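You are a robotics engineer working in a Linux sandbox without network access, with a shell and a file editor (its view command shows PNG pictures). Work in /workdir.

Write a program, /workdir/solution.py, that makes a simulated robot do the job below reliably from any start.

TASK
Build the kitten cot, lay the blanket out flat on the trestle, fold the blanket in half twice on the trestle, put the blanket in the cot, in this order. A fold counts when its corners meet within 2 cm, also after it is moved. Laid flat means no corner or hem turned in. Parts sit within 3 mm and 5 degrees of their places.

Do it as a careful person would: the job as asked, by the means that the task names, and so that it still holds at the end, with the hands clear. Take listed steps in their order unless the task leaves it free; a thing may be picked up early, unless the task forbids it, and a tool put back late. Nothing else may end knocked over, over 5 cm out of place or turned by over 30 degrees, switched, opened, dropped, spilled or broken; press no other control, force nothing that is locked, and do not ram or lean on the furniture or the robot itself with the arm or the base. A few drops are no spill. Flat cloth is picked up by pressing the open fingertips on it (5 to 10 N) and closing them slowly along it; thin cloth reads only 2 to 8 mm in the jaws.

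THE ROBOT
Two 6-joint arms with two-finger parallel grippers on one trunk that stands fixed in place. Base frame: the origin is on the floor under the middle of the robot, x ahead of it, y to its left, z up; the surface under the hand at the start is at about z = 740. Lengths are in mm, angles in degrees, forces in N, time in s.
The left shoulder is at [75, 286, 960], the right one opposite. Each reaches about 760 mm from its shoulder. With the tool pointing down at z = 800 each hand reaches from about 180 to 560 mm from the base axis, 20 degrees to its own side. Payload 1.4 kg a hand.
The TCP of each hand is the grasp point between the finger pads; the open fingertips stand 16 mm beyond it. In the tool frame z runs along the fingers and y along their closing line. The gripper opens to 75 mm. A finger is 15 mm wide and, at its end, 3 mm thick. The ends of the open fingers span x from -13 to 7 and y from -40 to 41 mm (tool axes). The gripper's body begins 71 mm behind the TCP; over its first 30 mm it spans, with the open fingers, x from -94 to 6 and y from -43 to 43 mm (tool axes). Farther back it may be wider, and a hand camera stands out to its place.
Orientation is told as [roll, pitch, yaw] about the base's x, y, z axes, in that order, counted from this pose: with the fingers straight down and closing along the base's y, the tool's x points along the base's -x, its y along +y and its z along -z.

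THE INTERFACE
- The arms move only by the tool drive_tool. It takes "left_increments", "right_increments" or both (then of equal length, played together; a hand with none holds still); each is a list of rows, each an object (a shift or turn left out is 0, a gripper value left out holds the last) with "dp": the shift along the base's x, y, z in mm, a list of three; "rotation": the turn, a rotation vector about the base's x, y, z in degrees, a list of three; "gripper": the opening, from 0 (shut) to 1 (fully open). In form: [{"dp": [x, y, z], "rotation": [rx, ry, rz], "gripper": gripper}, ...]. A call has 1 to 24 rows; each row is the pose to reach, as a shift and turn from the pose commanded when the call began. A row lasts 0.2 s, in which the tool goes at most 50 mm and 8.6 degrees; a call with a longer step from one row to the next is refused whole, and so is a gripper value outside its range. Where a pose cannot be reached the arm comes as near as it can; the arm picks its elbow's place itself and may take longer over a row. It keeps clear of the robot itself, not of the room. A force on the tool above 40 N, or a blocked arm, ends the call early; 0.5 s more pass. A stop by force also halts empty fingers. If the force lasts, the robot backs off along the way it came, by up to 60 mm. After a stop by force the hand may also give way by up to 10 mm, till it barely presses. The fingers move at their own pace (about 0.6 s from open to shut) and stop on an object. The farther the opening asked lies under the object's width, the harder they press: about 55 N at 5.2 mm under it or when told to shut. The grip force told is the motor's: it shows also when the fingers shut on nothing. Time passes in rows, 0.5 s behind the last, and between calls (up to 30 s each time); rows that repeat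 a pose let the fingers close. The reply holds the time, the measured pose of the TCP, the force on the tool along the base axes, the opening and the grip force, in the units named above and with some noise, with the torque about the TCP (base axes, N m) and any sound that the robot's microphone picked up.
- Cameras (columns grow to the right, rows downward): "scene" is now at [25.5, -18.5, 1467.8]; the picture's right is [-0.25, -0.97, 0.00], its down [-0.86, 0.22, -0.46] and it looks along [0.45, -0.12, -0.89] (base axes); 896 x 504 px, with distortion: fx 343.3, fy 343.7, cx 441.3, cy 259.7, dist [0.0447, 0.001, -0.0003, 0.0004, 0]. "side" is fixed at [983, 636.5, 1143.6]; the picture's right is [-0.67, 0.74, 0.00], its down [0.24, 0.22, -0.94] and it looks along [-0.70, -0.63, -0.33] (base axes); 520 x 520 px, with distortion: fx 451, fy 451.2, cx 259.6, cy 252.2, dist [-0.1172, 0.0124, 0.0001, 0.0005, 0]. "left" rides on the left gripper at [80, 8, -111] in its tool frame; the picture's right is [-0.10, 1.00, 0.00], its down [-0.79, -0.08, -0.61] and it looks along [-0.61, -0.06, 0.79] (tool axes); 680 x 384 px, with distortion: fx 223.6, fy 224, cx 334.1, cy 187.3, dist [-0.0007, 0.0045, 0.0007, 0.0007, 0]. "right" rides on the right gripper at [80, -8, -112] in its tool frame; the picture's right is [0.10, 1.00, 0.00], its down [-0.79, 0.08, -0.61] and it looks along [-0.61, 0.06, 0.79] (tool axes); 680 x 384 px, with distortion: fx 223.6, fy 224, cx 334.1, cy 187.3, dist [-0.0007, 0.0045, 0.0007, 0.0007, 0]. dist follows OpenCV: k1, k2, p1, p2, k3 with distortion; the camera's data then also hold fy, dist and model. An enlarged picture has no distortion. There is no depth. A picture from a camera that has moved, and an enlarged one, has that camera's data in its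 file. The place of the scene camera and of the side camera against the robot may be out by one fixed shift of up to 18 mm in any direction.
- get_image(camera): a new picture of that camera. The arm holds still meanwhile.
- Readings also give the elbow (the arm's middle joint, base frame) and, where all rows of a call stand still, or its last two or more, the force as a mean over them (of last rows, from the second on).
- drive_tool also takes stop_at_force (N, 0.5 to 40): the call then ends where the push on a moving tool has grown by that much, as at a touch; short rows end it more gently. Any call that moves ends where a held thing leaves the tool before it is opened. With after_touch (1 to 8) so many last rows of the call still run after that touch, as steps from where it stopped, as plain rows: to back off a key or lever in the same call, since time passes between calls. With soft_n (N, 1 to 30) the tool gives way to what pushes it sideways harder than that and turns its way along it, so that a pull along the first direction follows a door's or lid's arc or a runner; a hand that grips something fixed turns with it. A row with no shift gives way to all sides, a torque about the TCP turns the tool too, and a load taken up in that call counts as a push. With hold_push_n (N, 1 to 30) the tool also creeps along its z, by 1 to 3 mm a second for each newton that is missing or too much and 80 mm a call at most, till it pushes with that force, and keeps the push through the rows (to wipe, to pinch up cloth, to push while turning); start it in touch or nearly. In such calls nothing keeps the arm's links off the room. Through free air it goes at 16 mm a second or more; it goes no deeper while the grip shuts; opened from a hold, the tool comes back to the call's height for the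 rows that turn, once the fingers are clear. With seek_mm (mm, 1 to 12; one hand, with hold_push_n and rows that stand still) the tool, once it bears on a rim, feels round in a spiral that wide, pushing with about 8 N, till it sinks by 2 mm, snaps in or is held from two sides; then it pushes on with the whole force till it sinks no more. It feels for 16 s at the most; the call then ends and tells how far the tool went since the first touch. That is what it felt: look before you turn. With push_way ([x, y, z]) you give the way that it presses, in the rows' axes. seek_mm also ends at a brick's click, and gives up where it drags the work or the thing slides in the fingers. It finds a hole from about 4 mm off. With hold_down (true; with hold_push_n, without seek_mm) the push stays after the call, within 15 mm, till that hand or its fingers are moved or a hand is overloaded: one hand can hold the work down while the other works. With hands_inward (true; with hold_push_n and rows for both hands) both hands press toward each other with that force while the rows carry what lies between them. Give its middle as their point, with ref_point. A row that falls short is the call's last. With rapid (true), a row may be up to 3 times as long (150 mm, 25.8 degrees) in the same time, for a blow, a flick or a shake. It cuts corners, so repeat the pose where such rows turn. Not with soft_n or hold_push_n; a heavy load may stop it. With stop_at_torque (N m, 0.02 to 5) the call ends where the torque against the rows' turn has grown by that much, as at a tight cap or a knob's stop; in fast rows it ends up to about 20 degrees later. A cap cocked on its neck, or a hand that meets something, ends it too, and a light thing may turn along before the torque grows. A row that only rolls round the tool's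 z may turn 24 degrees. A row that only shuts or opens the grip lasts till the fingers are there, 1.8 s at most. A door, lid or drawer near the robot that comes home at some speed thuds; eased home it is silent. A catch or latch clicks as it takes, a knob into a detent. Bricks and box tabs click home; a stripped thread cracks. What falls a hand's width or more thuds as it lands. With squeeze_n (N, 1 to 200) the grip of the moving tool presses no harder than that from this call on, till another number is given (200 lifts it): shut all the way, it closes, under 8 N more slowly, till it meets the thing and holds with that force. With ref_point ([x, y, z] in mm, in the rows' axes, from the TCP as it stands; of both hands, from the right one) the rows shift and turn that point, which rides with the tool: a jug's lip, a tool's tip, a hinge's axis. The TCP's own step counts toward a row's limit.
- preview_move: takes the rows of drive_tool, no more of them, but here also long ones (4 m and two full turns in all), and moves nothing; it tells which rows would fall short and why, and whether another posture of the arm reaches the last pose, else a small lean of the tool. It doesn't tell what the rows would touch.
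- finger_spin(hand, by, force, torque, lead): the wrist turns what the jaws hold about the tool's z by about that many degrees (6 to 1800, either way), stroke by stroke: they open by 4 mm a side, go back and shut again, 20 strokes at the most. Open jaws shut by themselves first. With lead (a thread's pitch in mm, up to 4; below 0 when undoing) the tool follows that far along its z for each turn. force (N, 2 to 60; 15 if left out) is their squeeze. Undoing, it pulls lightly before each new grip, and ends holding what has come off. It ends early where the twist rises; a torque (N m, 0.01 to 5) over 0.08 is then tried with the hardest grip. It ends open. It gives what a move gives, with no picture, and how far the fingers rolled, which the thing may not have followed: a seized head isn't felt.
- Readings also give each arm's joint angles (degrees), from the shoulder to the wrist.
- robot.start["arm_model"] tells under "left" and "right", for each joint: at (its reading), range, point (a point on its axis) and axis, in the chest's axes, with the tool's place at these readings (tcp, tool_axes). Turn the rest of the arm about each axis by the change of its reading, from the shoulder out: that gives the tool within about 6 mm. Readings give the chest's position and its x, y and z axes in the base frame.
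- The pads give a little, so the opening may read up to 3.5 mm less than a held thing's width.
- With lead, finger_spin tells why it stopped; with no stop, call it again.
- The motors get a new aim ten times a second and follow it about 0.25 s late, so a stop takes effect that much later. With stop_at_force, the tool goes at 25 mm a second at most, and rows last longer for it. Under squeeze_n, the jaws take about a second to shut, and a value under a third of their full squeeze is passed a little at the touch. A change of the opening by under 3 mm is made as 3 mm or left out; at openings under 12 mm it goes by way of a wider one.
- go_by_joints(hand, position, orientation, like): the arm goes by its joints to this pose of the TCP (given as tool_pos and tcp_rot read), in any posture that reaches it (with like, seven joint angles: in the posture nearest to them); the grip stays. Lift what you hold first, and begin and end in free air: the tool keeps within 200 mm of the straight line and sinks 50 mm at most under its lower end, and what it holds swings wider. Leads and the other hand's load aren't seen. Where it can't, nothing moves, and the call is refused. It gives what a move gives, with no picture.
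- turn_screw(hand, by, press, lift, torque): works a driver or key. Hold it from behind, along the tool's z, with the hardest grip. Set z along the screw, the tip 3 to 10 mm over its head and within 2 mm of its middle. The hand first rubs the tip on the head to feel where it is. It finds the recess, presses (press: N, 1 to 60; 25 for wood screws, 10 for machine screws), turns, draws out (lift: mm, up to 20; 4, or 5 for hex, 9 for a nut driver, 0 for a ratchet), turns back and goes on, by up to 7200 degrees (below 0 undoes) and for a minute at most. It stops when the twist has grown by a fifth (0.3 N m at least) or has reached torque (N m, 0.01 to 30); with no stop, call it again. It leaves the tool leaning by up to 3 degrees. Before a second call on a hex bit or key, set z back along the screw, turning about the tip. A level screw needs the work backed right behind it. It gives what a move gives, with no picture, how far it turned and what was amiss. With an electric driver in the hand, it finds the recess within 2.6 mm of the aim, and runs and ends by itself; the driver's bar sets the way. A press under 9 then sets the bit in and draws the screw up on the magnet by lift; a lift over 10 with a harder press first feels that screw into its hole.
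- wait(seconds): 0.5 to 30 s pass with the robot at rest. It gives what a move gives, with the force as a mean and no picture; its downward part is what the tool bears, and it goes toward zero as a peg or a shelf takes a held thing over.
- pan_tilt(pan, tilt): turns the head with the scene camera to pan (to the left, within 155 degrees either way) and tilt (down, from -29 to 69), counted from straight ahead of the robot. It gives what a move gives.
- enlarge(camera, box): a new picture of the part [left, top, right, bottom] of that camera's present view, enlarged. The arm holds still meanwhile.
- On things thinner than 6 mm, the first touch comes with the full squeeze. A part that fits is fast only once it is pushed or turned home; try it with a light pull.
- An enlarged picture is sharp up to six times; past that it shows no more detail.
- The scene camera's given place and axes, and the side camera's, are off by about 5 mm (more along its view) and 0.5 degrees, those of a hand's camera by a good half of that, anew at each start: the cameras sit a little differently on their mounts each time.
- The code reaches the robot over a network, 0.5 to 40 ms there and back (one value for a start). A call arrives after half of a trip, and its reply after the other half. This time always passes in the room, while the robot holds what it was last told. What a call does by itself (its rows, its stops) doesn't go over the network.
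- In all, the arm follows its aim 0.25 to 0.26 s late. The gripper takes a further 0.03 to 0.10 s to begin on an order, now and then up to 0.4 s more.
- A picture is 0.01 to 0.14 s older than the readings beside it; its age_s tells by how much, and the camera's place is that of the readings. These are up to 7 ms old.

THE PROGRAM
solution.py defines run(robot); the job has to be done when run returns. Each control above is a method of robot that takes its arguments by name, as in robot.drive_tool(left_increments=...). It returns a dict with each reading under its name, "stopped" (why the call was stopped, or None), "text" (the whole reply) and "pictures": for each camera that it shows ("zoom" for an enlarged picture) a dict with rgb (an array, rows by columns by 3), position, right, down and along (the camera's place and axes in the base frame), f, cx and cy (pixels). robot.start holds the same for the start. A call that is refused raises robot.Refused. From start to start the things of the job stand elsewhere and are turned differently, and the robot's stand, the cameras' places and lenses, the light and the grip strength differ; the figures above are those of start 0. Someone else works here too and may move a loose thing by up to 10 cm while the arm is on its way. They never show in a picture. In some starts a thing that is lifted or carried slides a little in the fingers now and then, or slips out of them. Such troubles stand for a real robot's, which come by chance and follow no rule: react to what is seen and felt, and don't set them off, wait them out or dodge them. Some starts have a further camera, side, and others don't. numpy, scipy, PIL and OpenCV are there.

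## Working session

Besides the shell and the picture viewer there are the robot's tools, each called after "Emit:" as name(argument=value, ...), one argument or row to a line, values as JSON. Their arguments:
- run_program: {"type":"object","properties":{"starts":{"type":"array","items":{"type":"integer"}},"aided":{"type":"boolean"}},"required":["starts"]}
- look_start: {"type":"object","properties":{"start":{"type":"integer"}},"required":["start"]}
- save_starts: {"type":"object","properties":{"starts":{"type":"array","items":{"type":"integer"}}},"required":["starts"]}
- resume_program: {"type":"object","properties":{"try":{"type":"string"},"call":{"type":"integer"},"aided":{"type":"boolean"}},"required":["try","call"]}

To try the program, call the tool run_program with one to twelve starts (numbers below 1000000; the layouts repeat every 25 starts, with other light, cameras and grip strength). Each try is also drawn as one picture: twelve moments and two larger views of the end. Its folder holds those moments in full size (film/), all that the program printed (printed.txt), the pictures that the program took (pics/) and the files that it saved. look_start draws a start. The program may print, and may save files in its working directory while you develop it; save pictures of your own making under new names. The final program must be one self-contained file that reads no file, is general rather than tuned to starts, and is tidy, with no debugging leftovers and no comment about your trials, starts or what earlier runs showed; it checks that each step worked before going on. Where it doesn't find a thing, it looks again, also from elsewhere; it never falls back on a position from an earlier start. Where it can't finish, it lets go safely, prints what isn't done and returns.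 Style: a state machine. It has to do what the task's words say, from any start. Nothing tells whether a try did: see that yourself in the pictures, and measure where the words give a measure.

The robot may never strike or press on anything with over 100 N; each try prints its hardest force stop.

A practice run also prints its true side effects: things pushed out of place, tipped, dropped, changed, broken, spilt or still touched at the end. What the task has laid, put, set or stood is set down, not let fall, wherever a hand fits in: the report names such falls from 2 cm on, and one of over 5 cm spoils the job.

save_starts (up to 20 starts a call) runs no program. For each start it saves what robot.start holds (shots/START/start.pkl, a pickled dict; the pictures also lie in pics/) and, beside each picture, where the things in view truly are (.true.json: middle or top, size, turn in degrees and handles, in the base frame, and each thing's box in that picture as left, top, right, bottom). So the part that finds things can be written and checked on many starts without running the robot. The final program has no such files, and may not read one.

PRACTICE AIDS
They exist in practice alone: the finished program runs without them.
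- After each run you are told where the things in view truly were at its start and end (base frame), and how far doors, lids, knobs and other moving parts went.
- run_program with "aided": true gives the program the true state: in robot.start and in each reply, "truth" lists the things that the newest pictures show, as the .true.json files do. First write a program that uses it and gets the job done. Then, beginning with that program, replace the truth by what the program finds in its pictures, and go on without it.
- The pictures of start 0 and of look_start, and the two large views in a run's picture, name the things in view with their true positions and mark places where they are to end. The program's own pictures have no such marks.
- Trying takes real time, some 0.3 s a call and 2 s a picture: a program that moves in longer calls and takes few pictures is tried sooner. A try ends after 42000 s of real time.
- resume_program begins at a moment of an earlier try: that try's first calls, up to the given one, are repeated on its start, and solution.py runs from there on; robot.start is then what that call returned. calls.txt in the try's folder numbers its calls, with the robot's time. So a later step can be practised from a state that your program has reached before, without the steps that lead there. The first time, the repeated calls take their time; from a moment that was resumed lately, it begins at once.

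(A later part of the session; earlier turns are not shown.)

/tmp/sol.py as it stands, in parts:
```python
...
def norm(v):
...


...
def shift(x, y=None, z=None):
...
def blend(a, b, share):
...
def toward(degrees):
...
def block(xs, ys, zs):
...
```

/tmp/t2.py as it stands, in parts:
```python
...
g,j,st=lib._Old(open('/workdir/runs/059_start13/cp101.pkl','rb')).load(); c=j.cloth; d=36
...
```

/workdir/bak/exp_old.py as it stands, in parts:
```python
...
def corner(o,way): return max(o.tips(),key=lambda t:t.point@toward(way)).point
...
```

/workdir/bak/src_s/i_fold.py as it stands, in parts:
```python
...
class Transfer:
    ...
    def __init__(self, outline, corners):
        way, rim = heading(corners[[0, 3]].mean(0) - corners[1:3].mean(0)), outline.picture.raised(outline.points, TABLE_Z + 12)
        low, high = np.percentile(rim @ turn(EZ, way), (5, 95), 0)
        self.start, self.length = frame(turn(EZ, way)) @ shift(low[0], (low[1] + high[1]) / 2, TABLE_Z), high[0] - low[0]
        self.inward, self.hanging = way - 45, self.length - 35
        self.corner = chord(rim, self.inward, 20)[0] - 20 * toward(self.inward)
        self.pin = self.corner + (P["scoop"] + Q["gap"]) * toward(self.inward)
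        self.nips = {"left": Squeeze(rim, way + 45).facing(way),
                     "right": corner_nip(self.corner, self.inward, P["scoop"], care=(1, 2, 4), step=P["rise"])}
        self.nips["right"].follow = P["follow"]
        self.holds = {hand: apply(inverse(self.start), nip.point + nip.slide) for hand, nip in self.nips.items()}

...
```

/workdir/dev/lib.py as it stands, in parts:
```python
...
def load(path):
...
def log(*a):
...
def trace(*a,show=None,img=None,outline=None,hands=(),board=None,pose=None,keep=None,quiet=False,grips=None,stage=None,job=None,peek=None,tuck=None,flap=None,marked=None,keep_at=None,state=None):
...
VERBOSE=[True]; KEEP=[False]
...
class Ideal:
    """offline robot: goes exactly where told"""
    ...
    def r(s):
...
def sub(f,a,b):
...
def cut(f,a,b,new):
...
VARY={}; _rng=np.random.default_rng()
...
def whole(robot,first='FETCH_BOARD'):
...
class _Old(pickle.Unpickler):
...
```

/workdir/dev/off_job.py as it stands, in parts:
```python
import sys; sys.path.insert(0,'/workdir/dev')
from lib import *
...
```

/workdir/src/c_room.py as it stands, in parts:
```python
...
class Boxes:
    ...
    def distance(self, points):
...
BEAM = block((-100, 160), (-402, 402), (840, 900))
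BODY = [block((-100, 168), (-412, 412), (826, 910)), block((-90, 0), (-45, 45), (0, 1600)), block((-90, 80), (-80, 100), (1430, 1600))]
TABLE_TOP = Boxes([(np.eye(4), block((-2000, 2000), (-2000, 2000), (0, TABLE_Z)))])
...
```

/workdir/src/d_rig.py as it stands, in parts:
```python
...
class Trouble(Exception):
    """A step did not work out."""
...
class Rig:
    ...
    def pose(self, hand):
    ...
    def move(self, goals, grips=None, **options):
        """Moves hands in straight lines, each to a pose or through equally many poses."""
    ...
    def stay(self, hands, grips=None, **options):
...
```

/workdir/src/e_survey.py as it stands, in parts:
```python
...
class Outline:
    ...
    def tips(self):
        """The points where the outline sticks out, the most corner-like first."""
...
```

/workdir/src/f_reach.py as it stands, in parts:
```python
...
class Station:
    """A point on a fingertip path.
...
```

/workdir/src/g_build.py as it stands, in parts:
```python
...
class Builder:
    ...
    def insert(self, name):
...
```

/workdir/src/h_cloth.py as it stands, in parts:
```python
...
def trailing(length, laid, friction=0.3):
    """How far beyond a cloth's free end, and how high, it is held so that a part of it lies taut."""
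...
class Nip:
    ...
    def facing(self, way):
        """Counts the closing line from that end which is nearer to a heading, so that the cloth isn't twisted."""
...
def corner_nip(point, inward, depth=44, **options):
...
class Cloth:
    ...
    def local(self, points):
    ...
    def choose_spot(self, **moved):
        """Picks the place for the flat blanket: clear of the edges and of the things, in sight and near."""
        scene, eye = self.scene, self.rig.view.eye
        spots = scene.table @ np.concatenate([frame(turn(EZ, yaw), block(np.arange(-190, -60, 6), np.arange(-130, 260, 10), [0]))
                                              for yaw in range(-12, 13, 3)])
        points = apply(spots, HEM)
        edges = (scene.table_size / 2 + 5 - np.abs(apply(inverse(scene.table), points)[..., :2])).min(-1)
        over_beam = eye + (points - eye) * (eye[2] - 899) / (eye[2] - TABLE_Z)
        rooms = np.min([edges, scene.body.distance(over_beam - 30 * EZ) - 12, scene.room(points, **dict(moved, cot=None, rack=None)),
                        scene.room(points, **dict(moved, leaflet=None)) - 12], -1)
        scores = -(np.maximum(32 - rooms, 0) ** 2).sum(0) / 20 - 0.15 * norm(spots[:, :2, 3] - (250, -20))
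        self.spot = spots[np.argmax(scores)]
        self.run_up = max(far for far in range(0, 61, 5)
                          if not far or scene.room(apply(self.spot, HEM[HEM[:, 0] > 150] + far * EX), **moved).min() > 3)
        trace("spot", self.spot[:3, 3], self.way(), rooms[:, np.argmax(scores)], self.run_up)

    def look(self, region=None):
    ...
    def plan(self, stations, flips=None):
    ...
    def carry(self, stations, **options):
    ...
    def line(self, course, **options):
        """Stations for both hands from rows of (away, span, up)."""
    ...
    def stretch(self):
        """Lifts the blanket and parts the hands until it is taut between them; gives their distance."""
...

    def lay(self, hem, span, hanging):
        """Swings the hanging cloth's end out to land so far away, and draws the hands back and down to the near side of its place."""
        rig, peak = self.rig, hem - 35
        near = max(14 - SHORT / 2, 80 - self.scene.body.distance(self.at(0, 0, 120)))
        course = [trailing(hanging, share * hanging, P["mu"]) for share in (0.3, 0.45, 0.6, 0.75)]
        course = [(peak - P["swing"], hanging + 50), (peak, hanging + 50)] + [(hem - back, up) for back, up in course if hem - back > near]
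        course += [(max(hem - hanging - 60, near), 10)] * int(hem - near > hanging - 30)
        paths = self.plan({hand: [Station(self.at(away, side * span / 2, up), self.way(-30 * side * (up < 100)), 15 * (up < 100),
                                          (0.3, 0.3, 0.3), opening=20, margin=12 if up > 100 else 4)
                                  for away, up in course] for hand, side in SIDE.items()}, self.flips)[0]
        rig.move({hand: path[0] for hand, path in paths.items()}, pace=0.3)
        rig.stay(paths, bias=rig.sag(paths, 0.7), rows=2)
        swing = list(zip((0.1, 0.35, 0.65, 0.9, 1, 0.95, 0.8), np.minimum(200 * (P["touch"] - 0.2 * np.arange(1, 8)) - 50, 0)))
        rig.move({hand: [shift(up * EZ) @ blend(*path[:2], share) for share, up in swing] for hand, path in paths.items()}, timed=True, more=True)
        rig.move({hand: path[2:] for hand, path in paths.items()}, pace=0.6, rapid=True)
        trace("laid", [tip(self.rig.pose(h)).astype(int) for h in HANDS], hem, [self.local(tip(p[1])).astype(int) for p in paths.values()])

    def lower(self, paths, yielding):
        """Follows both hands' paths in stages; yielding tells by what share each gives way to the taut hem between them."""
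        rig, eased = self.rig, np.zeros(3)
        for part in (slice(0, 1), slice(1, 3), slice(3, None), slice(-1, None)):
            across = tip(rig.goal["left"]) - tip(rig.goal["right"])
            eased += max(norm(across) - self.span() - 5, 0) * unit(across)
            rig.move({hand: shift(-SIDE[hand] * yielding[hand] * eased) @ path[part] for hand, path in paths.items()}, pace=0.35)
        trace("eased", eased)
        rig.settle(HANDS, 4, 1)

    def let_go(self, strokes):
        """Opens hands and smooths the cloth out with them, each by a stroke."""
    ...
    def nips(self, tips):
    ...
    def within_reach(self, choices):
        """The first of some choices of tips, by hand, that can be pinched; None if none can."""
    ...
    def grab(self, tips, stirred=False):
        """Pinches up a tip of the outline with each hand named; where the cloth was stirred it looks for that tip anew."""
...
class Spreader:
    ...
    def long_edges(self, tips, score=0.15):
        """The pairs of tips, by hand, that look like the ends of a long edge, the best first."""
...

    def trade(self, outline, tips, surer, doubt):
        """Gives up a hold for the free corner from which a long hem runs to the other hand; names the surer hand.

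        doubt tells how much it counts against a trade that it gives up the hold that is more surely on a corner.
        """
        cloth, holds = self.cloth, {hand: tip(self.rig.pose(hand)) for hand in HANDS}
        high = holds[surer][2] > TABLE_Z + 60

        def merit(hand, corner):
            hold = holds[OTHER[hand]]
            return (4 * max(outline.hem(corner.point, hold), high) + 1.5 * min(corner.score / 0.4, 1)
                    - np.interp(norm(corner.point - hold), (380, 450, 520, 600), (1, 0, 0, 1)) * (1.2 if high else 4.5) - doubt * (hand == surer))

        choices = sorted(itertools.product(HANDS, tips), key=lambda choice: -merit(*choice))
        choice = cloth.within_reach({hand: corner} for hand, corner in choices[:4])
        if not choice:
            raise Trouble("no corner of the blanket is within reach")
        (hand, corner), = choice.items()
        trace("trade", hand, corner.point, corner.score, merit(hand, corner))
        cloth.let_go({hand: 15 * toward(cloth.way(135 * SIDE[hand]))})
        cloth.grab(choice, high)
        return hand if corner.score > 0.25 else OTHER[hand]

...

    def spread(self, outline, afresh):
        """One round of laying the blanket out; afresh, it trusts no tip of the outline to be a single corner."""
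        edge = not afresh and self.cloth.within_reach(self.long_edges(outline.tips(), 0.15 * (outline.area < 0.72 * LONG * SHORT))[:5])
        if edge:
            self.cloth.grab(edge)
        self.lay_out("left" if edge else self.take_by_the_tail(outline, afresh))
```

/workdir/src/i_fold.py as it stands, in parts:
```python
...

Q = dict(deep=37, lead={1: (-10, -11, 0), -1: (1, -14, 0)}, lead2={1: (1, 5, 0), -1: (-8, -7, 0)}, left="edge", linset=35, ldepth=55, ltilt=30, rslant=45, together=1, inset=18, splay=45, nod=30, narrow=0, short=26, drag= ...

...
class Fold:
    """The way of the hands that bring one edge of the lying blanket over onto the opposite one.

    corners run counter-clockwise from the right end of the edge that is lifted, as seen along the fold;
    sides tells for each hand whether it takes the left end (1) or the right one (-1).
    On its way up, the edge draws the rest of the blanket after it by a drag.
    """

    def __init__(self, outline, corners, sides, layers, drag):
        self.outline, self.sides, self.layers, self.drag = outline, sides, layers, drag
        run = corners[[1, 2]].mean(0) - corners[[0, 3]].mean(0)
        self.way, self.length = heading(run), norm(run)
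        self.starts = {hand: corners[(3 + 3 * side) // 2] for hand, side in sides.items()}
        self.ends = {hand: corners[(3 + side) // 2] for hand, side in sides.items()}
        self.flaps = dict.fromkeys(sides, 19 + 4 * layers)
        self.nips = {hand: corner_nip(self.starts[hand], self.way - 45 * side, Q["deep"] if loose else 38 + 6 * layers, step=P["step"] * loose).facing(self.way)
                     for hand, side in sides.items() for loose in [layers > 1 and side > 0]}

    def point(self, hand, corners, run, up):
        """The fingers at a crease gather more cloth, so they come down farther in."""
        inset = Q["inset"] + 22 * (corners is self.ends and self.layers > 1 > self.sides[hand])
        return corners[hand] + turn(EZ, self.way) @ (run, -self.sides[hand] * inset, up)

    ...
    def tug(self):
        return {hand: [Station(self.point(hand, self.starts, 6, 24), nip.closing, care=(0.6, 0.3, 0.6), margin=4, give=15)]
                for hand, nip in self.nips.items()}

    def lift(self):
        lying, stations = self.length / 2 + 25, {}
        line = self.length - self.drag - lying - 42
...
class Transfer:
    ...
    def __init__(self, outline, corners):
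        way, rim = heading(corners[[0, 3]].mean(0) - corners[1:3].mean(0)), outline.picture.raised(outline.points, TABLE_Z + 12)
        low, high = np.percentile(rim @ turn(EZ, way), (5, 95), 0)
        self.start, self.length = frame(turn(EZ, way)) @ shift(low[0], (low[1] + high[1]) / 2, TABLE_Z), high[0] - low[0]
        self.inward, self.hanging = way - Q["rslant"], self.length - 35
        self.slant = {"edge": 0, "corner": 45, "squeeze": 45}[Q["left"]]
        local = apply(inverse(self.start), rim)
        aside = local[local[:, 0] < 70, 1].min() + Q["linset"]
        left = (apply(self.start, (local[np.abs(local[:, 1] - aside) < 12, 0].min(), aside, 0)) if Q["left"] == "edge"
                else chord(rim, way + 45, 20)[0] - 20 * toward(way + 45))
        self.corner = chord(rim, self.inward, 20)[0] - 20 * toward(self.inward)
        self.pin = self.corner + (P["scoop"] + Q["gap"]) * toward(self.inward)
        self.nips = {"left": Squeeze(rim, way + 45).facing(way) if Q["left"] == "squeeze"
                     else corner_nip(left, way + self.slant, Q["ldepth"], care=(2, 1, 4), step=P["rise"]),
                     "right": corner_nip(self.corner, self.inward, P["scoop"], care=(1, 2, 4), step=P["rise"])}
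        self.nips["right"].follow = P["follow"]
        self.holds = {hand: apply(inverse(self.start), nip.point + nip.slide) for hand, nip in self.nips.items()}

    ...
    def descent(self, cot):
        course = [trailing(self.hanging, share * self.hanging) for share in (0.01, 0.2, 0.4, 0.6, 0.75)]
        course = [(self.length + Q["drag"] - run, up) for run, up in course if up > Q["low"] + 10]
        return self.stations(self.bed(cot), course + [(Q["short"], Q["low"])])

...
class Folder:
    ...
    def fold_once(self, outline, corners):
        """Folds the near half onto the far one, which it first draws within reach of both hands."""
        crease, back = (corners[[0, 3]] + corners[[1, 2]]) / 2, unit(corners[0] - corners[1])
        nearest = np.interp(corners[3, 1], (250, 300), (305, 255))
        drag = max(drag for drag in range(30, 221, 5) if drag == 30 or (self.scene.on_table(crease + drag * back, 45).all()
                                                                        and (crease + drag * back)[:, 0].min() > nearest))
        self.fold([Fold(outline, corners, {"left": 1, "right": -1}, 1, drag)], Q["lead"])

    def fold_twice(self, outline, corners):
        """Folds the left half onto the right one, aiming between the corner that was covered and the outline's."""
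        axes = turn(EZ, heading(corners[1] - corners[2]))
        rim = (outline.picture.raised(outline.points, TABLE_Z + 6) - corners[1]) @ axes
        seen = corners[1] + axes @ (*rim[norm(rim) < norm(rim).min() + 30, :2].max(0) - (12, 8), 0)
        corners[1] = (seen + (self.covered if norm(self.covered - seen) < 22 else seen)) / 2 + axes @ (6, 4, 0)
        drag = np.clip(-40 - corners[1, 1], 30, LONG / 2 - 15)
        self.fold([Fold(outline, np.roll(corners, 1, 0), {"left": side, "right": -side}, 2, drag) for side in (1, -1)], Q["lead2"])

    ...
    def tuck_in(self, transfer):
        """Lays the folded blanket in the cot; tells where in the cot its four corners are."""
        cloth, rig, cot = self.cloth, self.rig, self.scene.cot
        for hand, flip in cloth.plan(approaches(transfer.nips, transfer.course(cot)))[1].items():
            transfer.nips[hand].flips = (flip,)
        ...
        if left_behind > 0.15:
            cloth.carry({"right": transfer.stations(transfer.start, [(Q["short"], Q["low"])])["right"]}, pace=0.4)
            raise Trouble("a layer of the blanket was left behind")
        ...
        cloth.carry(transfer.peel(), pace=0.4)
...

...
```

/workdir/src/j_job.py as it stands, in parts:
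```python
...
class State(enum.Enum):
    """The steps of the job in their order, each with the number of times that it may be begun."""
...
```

View /tmp/m.png

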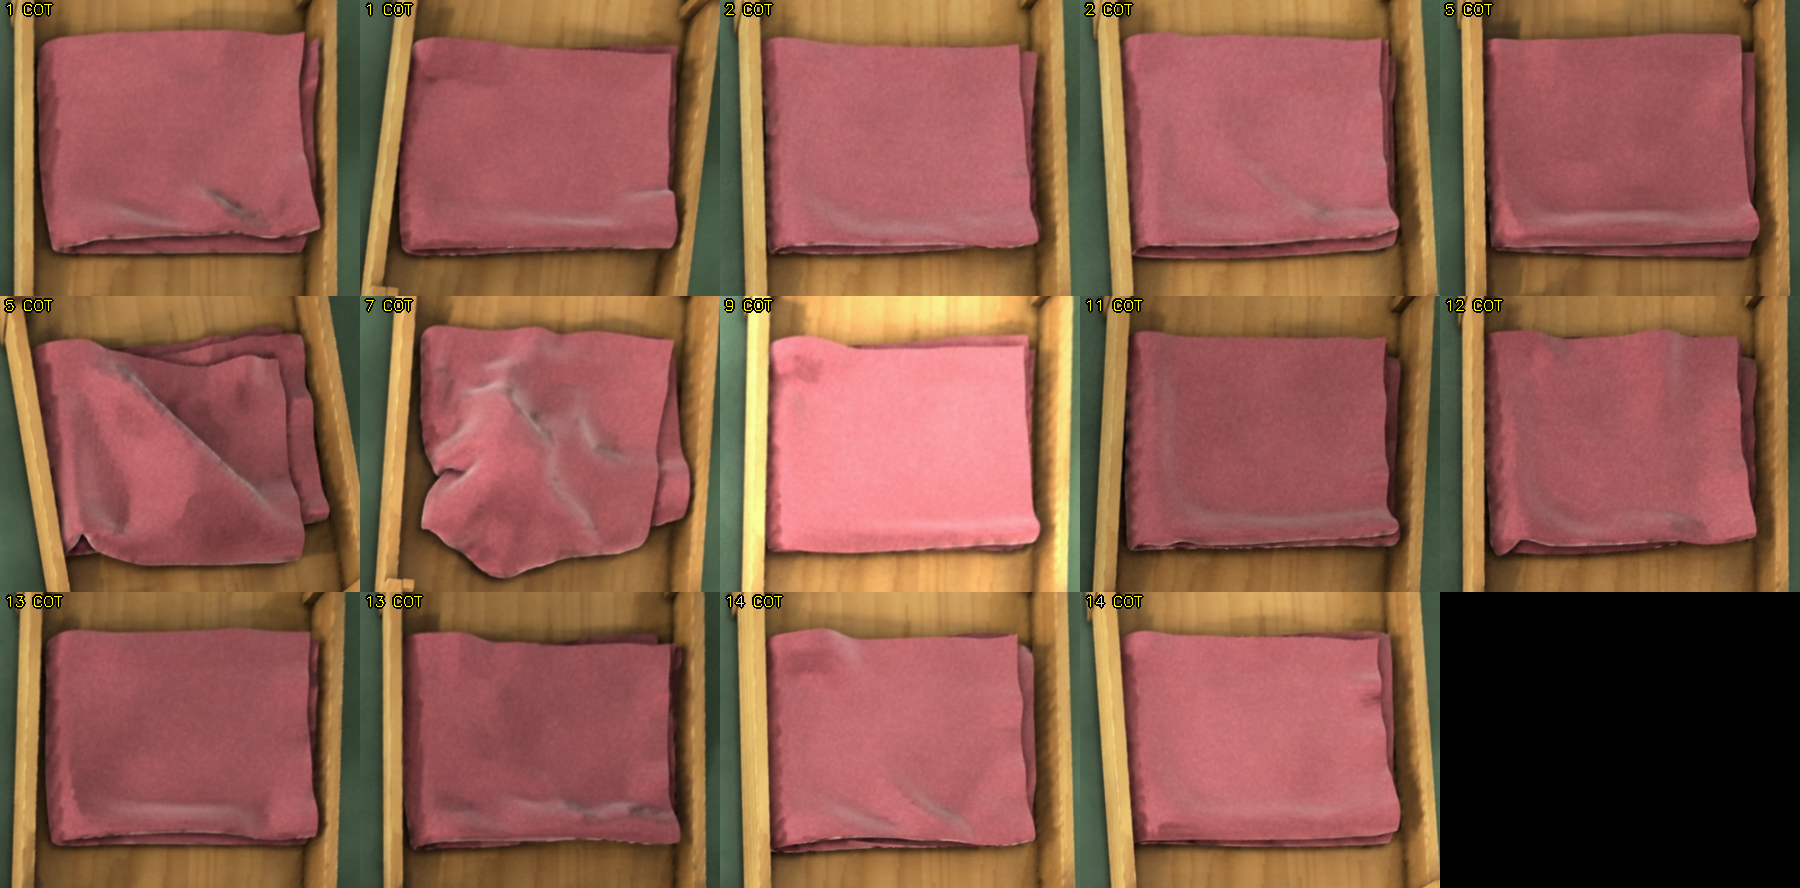

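```bash
cd /workdir && cat > /tmp/e.py <<'E'
import sys; sys.path.insert(0,'/workdir/dev')
from lib import *
sub('i','lead={1: (-10, -11, 0), -1: (1, -14, 0)}, lead2={1: (1, 5, 0), -1: (-8, -7, 0)},','lead={1: (-12, -8, 0), -1: (8, -10, 0)}, lead2={1: (6, 8, 0), -1: (-6, -7, 0)},')
sub('i','way - Q["rslant"], self.length - 35','way - 45, self.length - 35')
sub('i','''        self.pin = self.corner + (P["scoop"] + Q["gap"]) * toward(self.inward)
''','''        right = self.corner + 28 * (1 - Q["rslant"] / 45) * toward(way - 90)
        self.pin = right + (P["scoop"] + Q["gap"]) * toward(way - Q["rslant"])
''')
sub('i','corner_nip(self.corner, self.inward, P["scoop"]','corner_nip(right, way - Q["rslant"], P["scoop"]')
sub('c','block((-100, 168), (-412, 412), (826, 910))','block((-100, 175), (-415, 415), (822, 912))')
sub('h','scene.body.distance(over_beam - 30 * EZ) - 12','scene.body.distance(over_beam - 30 * EZ) - 5')
# deeper nips near the body
sub('i','''    On its way up, the edge draws the rest of the blanket after it by a drag.
    """

    def __init__(self, outline, corners, sides, layers, drag):''','''    On its way up, the edge draws the rest of the blanket after it by a drag. Close to the robot's body it is pinched farther in.
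    """

    def __init__(self, outline, corners, sides, layers, drag, body):''')
cut('i','''        self.flaps = dict.fromkeys(sides, 19''','''    def point(self, hand, corners''','''        self.flaps, self.nips = {}, {}
        for hand, side in sides.items():
            loose, deeper = layers > 1 and side > 0, max(58 - body.distance(self.starts[hand] + 120 * EZ), 0) * (layers == 1)
            self.flaps[hand] = 19 + 4 * layers + deeper
            self.nips[hand] = corner_nip(self.starts[hand] + deeper * toward(self.way), self.way - 45 * side,
                                         Q["deep"] if loose else 38 + 6 * layers, step=P["step"] * loose).facing(self.way)

''')
sub('i','{"left": 1, "right": -1}, 1, drag)]','{"left": 1, "right": -1}, 1, drag, self.scene.body)]')
sub('i','"right": -side}, 2, drag) for','"right": -side}, 2, drag, self.scene.body) for')
cut('h','''    def lay(self, hem''','''    def lower(self''','''    def lay(self, hem, span, hanging):
        """Sets the hanging cloth's end down so far away, and draws the hands back and down to the near side of its place.

        The end keeps its curl and would turn under, so it is first trailed over the trestle to bend it outward.
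        """
        rig, near = self.rig, max(14 - SHORT / 2, 73 - self.scene.body.distance(self.at(0, 0, 120)))
        trail = [trailing(hanging, share * hanging, P["mu"]) for share in (0.01, 0.1, 0.3, 0.45, 0.6, 0.75)]
        course = [(hem - 60 - P["swing"], hanging + 45), (hem - 60, hanging + 45), (hem - 110, hanging), (hem - 110 - trail[2][0], trail[2][1])]
        course += [(hem - 110, hanging + 15), (hem, hanging + 20)] + [(hem - back, up) for back, up in trail if hem - back > near]
        course += [(max(hem - hanging - 60, near), 10)] * int(hem - near > hanging - 30)
        paths = self.plan({hand: [Station(self.at(away, side * span / 2, up), self.way(-30 * side * (up < 100)), 15 * (up < 100),
                                          (0.3, 0.3, 0.3), opening=20, margin=12 if up > 100 else 4)
                                  for away, up in course] for hand, side in SIDE.items()}, self.flips)[0]
        rig.move({hand: path[0] for hand, path in paths.items()}, pace=0.4)
        rig.stay(paths, bias=rig.sag(paths, 0.7), rows=2, more=True)
        if P["swing"]:
            swing = list(zip((0.1, 0.35, 0.65, 0.9, 1, 0.95, 0.8), np.minimum(200 * (P["touch"] - 0.2 * np.arange(1, 8)) - 50, 0)))
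            rig.move({hand: [shift(up * EZ) @ blend(*path[:2], share) for share, up in swing] for hand, path in paths.items()}, timed=True, more=True)
        rig.move({hand: path[3 if P["swing"] else 2:4] for hand, path in paths.items()}, pace=0.7, rapid=True)
        rig.move({hand: path[4:6] for hand, path in paths.items()}, pace=0.4)
        rig.move({hand: path[6:] for hand, path in paths.items()}, pace=0.5)
        trace("laid", [tip(self.rig.pose(h)).astype(int) for h in HANDS], hem, [self.local(tip(p[5])).astype(int) for p in paths.values()])

''')
cut('h','''    def trade(self''','''    def spread(self, outline''','''    def trade(self, outline, tips, newer, doubt):
        """Gives up a hold for the free corner from which a long hem runs to the other hand; names the hand that does so.

        doubt tells how much it counts against a trade that it gives up the newer hold, for the cloth twists about the older one.
        """
        cloth, holds = self.cloth, {hand: tip(self.rig.pose(hand)) for hand in HANDS}
        high = holds[newer][2] > TABLE_Z + 60

        def merit(hand, corner):
            hold = holds[OTHER[hand]]
            return (4 * max(outline.hem(corner.point, hold), high) + 1.5 * min(corner.score / 0.4, 1) - 4 * (corner.score < 0.04)
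                    - np.interp(norm(corner.point - hold), (380, 450, 520, 600), (1, 0, 0, 1)) * (1.2 if high else 4.5) - doubt * (hand == newer))

        choices = sorted(itertools.product(HANDS, tips), key=lambda choice: -merit(*choice))
        choice = cloth.within_reach({hand: corner} for hand, corner in choices[:4])
        if not choice:
            raise Trouble("no corner of the blanket is within reach")
        hand, = choice
        trace("trade", hand, choice[hand].point, choice[hand].score, merit(hand, choice[hand]))
        cloth.let_go({hand: 15 * toward(cloth.way(135 * SIDE[hand]))})
        cloth.grab(choice, high)
        return hand

    def lay_out(self, newer):
        """Lays the blanket down from both hands until they hold a long edge and it lies taut before them."""
        cloth, traders = self.cloth, [None, newer]
        for _ in range(7):
            span = cloth.stretch()
            hanging = np.interp(span, (400, 425, 520, 620), (500, 345, 391, 320))
            beyond = cloth.run_up if 425 < span < 520 else min(450 - cloth.spot[0, 3], cloth.run_up, 50)
            cloth.lay(SHORT / 2 + beyond, min(span + P["tension"], LONG + 20), hanging)
            outline, near = cloth.look(), cloth.local(tip(self.rig.goal["left"]))[0]
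            if span > 425 and outline.area > 0.54 * LONG * SHORT:
                return cloth.let_go({hand: 15 * toward(cloth.way(135 * SIDE[hand])) for hand in HANDS})
            traders.append(self.trade(outline, [t for t in outline.tips() if cloth.local(t.point)[0] > near + 110], traders[-1],
                                      6 if traders[-1] == traders[-2] else 0.1 if span > 590 else 2))
        raise Trouble("no long edge of the blanket was found")

''')
E
python3 /tmp/e.py && grep -h -A12 "taut" runs/12[13]_start*/log.txt | grep -E "taut|\] blanket" | awk '/taut/{s=$6;next} s{print int(s/20)*20,$5; s=0}' | sort -n | awk '{a[$1]=a[$1]" "$2} END{for(k in a) print k,a[k]}' | sort -n | cut -c1-200
cat > /tmp/o.py <<'E'
import sys; sys.path.insert(0,'/workdir/dev')
from lib import *
from lib import _Old
for sw in (0,140):
  P['swing']=sw; g,j,st=_Old(open('runs/123_start10/cp93.pkl','rb')).load(); r=Ideal(); r.P=dict(g.sent); g.robot=r; c=j.cloth
  c.grab(c.within_reach(j.spreader.long_edges(j.outline.tips(),0)[:5])); c.carry(c.line([(0,480,425)])); n=len(r.rows); t=r.t; t0=time.time(); c.lay(210,492,371); print(r.t-t,time.time()-t0,[c.local(tip(p))[::2].astype(int).tolist() for h,p in r.rows[n:] if h=='left'])
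E
python3 /tmp/o.py; python3 dev/why_reach.py 123_start10 87 | tail -3 | cut -c1-200;  B=1 SET="dict(rslant=10)" python3 dev/off_job.py 121 DRAW_COT_NEAR 116 120 | cut -c1-200
```

```text
280  0.39 0.40 0.43
300  0.40
340  0.42 0.43
380  1.34
400  0.35 1.12
420  0.27 0.28 0.54 0.61
440  0.40 0.43 0.53 0.55 0.59 0.64 0.71
460  0.15 0.15 0.20 0.27 0.30 0.38 0.40 0.42 0.44 0.50 0.58 0.61 0.62 0.63 0.63 0.64 0.64 0.64 0.64 0.64 0.66 0.66 0.66 0.67 0.67 0.68 0.68 0.69 0.70 0.70 0.70 0.70 0.70 0.70 0.70 0.70 0.71 0.71 0.71 
480  0.16 0.18 0.29 0.30 0.34 0.34 0.39 0.45 0.45 0.50 0.51 0.62 0.62 0.63 0.63 0.63 0.65 0.66 0.66 0.67 0.67 0.68 0.68 0.68 0.68 0.68 0.68 0.68 0.69 0.69 0.69 0.69 0.69 0.69 0.69 0.70 0.70 0.70 0.70 
500  0.18 0.23 0.43 0.54 0.57 0.61 0.64 0.65 0.65 0.71 0.73 0.74 0.77 0.78 0.79 0.85 0.92 0.92
520  0.21 0.29 0.33 0.38 0.39 0.41 0.63 0.64
540  0.19 0.29 0.33 0.36 0.37 0.40 0.41 0.42 0.45 0.46 0.47
560  0.26 0.30 0.32 0.41 0.42 0.43 0.43 0.51 0.54
580  0.21 0.23 0.26 0.30 0.39 0.39 0.40 0.43 0.47 0.47 0.48 0.48 0.50 0.52
600  0.17 0.21 0.21 0.46 0.46 0.47 0.53
620  0.27 0.28 0.31 0.33 0.38 0.42 0.44 0.47
640  0.26 0.26 0.28 0.45 0.45 0.46 0.46 0.47 0.48 0.50
pressed [(array([-39. ,  12.3, -43.9]), array([ 0.4, -0.3, -0.9])), (array([-23.3,   3.8, -31.2]), array([ 0.2,  0.1, -1. ]))]
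pinched [('l', 8, array([ 8, 11, 45])), ('r', 8, array([11, -9, 47]))]
laid [array([261, 180, 749]), array([ 259, -311,  749])] 210 [array([210, 245, 391]), array([ 210, -246,  391])]
17.300000000000004 1.1252813339233398 [[9, 426], [20, 426], [37, 425], [53, 424], [70, 424], [87, 423], [103, 422], [120, 422], [136, 421], [148, 421], [153, 420], [153, 420], [153, 420], [148, 416], [139, 407], [125, 394], [111, 381], [93, 366], [68, 347], [44, 329], [20, 310], [-4, 292], [-28, 274], [-52, 256], [-68, 244], [-76, 238], [-72, 241], [-62, 249], [-48, 261], [-34, 272], [-20, 284], [-7, 296], [7, 307], [21, 319], [34, 331], [49, 343], [62, 354], [77, 366], [91, 378], [105, 389], [123, 391], [141, 392], [159, 393], [177, 394], [195, 395], [207, 396], [213, 397], [211, 392], [209, 384], [205, 372], [186, 359], [167, 346], [147, 332], [129, 318], [111, 303], [93, 288], [74, 273], [57, 258], [39, 244], [22, 228], [5, 212], [-11, 196], [-27, 181], [-43, 164], [-58, 147], [-73, 131], [-88, 114], [-102, 96], [-115, 78], [-128, 60], [-142, 42], [-157, 25], [-167, 14], [-172, 8]]
pressed [(array([-39. ,  12.3, -43.9]), array([ 0.4, -0.3, -0.9])), (array([-23.3,   3.8, -31.2]), array([ 0.2,  0.1, -1. ]))]
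pinched [('l', 8, array([ 8, 11, 45])), ('r', 8, array([11, -9, 47]))]
laid [array([261, 180, 750]), array([ 259, -311,  749])] 210 [array([210, 245, 391]), array([ 210, -246,  391])]
16.900000000000006 1.1261134147644043 [[4, 426], [6, 425], [9, 422], [11, 420], [13, 419], [14, 418], [14, 418], [14, 418], [28, 418], [63, 419], [105, 419], [139, 410], [154, 370], [147, 329], [126, 289], [117, 286], [97, 281], [68, 274], [39, 267], [10, 259], [-18, 252], [-47, 245], [-66, 240], [-76, 238], [-72, 241], [-62, 249], [-48, 261], [-34, 272], [-20, 284], [-7, 296], [7, 307], [21, 319], [34, 331], [49, 343], [62, 354], [77, 366], [91, 378], [105, 389], [123, 391], [141, 392], [159, 393], [177, 394], [195, 395], [207, 396], [213, 397], [211, 392], [209, 384], [205, 372], [186, 359], [167, 346], [147, 332], [129, 318], [111, 303], [93, 288], [74, 273], [57, 258], [39, 244], [22, 228], [5, 212], [-11, 196], [-27, 181], [-43, 164], [-58, 147], [-73, 131], [-88, 114], [-102, 96], [-115, 78], [-128, 60], [-142, 42], [-157, 25], [-167, 14], [-172, 8]]
pressed [(array([  9.8,   8.5, -13.7]), array([-0.3, -0.2, -0.9])), (array([-2.4, -2.4, -4.2]), array([-0.1,  0.3, -0.9]))]
pinched [('l', 8, array([-9, 11, 45])), ('r', 8, array([-14,  -2,  47]))]
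AttributeError("'Ideal' object has no attribute 'enlarge'")
116 DRAW_COT_NEAR 328
  over 18.397869609441386
  plan 4 0.4 ('l', 0, [365, 20, 840], [0.3, -0.5, -0.8], [0, 0, 0, 0], [72, 72, 72, 69])
  cot [ 404.3 -297.5] 0.06075790643577758 3.1465457020323435 217.09105418112927 {'left': array([  61.4, -106.5,    0. ]), 'right': array([68.7, 97.2,  0. ])} [np.float64(0.0), np.float64(0.0)]
  plan 7 35.7 ('l', 1, [484, -187, 795], [0.2, -0.7, -0.6], [0, 0, 20, 15, -15, 0, 15], [-78, -80, -69, -68, -34, -25, -21]) ('r', 0, [476, -391, 790], [0.0, 0.0, -1.0], [0, -10, -20, 0, -15, 0, 0], [
  plan 4 0.4 ('l', 0, [356, 2, 839], [0.3, -0.5, -0.8], [0, 0, 0, 0], [75, 75, 75, 72])
  plan 3 6.0 ('r', 0, [436, -69, 743], [-0.4, 0.4, -0.8], [0, -10, -20], [40, 32, 30])
  plan 3 14.2 ('l', 1, [482, 142, 744], [-0.3, -0.7, -0.6], [0, 0, 20], [-78, -80, -69])
  plan 1 1.6 ('l', 1, [437, 145, 849], [-0.3, -0.4, -0.9], [0], [-82]) ('r', 0, [394, -53, 850], [-0.2, 0.2, -1.0], [0], [43])
  plan 4 7.4 ('l', 1, [272, -188, 1005], [0.0, -0.8, -0.6], [0, 15, 0, 0], [-81, -63, -39, -19]) ('r', 0, [265, -391, 1005], [0.2, -0.2, -1.0], [0, 15, 0, 0], [39, 55, 92, 93])
  plan 5 5.4 ('l', 1, [484, -187, 795], [0.2, -0.7, -0.6], [0, 0, 0, 0, 15], [-20, -25, -29, -32, -21]) ('r', 0, [476, -391, 790], [-0.2, -0.0, -1.0], [0, 0, 0, 0, 15], [102, 99, 93, 89, 100])
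  plan 3 1.6 ('l', 1, [493, -187, 905], [0.3, -0.7, -0.6], [0, 0, 0], [-27, -27, -27]) ('r', 0, [485, -393, 900], [0.0, 0.0, -1.0], [0, 0, 0], [101, 101, 101])
120 DRAW_COT_NEAR 404
  over 31.63240505100441
  plan 4 0.5 ('l', 0, [347, 48, 840], [0.4, -0.4, -0.8], [0, 0, 0, 0], [76, 76, 76, 73])
  cot [ 449.6 -251.3] -0.031685672216603525 3.3512854012367095 208.30803250995916 {'left': array([ 50.3, -93.7,   0. ]), 'right': array([69.1, 93.5,  0. ])} [np.float64(0.0), np.float64(0.0)]
  plan 7 31.7 ('l', 1, [536, -154, 795], [0.3, -0.7, -0.6], [0, 0, 20, 15, -15, 0, 15], [-78, -79, -64, -61, -43, -36, -31]) ('r', 0, [517, -341, 790], [0.0, 0.0, -1.0], [0, -10, -10, 0, -14, 0, 0], [
  plan 4 0.5 ('l', 0, [328, 24, 839], [0.4, -0.4, -0.8], [0, 0, 0, 0], [80, 80, 80, 78])
  plan 3 6.7 ('r', 0, [416, -36, 743], [-0.4, 0.4, -0.8], [0, 0, -10], [41, 41, 39])
  plan 3 11.5 ('l', 1, [449, 159, 744], [-0.3, -0.7, -0.7], [0, 0, 20], [-78, -77, -64])
  plan 1 1.5 ('l', 1, [404, 157, 849], [-0.2, -0.6, -0.8], [0], [-82]) ('r', 0, [371, -27, 849], [-0.2, 0.2, -1.0], [0], [44])
  plan 4 6.7 ('l', 1, [334, -154, 996], [-0.0, -0.8, -0.6], [0, 0, 0, 0], [-81, -73, -44, -27]) ('r', 0, [315, -341, 996], [0.2, -0.0, -1.0], [0, 0, 0, 0], [43, 42, 83, 89])
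  plan 5 5.5 ('l', 1, [536, -154, 795], [0.3, -0.7, -0.6], [0, 0, 0, 15, 15], [-23, -32, -36, -23, -31]) ('r', 0, [517, -341, 790], [0.0, 0.0, -1.0], [0, 0, 0, 0, 0], [89, 89, 85, 82, 79])
  plan 3 1.4 ('l', 1, [545, -154, 905], [0.5, -0.7, -0.6], [0, 0, 0], [-38, -38, -38]) ('r', 0, [526, -343, 900], [0.2, 0.4, -0.9], [0, 0, -14], [80, 84, 72])
```

```bash
cd /workdir && cat > /tmp/e.py <<'E'
import sys; sys.path.insert(0,'/workdir/dev')
from lib import *
sub('i','self.inward, self.hanging = way - 45, self.length - 35','self.inward = way - 45')
sub('i','''for hand, nip in self.nips.items()}

    def overreach''','''for hand, nip in self.nips.items()}
        self.hanging, self.last = self.length - self.holds["right"][0] + 17, (self.holds["right"][0] - Q["short"], Q["low"])

    def overreach''')
sub('i','course + [(Q["short"], Q["low"])]','course + [self.last]')
sub('i','transfer.start, [(Q["short"], Q["low"])]','transfer.start, [transfer.last]')
E
python3 /tmp/e.py; B=1 SET="dict(rslant=20)" python3 dev/off_job.py 121 DRAW_COT_NEAR 116 | cut -c1-200 | tail -3; cat > dev/sol_loop.py <<'E'
import sys; sys.path.insert(0,'/workdir/dev')
from lib import *
@guard
def run(robot):
    VERBOSE[0]=False; CAP[0]=640; VARY.update(TUCK_IN={'left':['edge','corner'],'rslant':[45,20]},SPREAD={'swing':[0,140]},FOLD_TWICE={'deep':[37,43]})
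    Job.tidy_up=lambda j:State.INSPECT
    whole(robot,'MAKE_ROOM'); log('END')
E
cp dev/sol_loop.py solution.py; cat > dev/res.sh <<'E'
for d in runs/$1_start*; do echo -n "${d#runs/} "; grep -hE "FOLD[012CV]|TROUBLE|EXC" $d/log.txt | grep -v halt | sed -E "s/, /,/g; s/FOLD0 .*/F0/; s/\[[0-9 ]+\] //; s/FOLDV //; s/'//g; s/TROUBLE (.{0,50}).*/!\1/; s/,[0-9]+\]/]/g" | uniq -w5 | sed 's/FOLD/F/' | tr '\n' ' '; echo; done
E
```

```text
  plan 4 7.3 ('l', 1, [270, -188, 991], [0.2, -0.6, -0.8], [0, 0, 0, 0], [-82, -74, -33, -25]) ('r', 0, [265, -387, 991], [0.2, -0.1, -1.0], [0, 0, -15, -15], [41, 40, 82, 86])
  plan 5 4.7 ('l', 1, [467, -187, 795], [0.0, -0.8, -0.6], [0, 0, 0, 0, 0], [-22, -28, -24, -27, -34]) ('r', 0, [463, -387, 790], [-0.1, 0.3, -1.0], [0, 0, 0, 0, 0], [101, 96, 88, 80, 82])
  plan 3 1.9 ('l', 1, [476, -187, 905], [0.3, -0.8, -0.6], [0, 0, 0], [-40, -40, -45]) ('r', 0, [471, -390, 900], [0.0, 0.0, -1.0], [0, 0, 0], [76, 76, 76])
```

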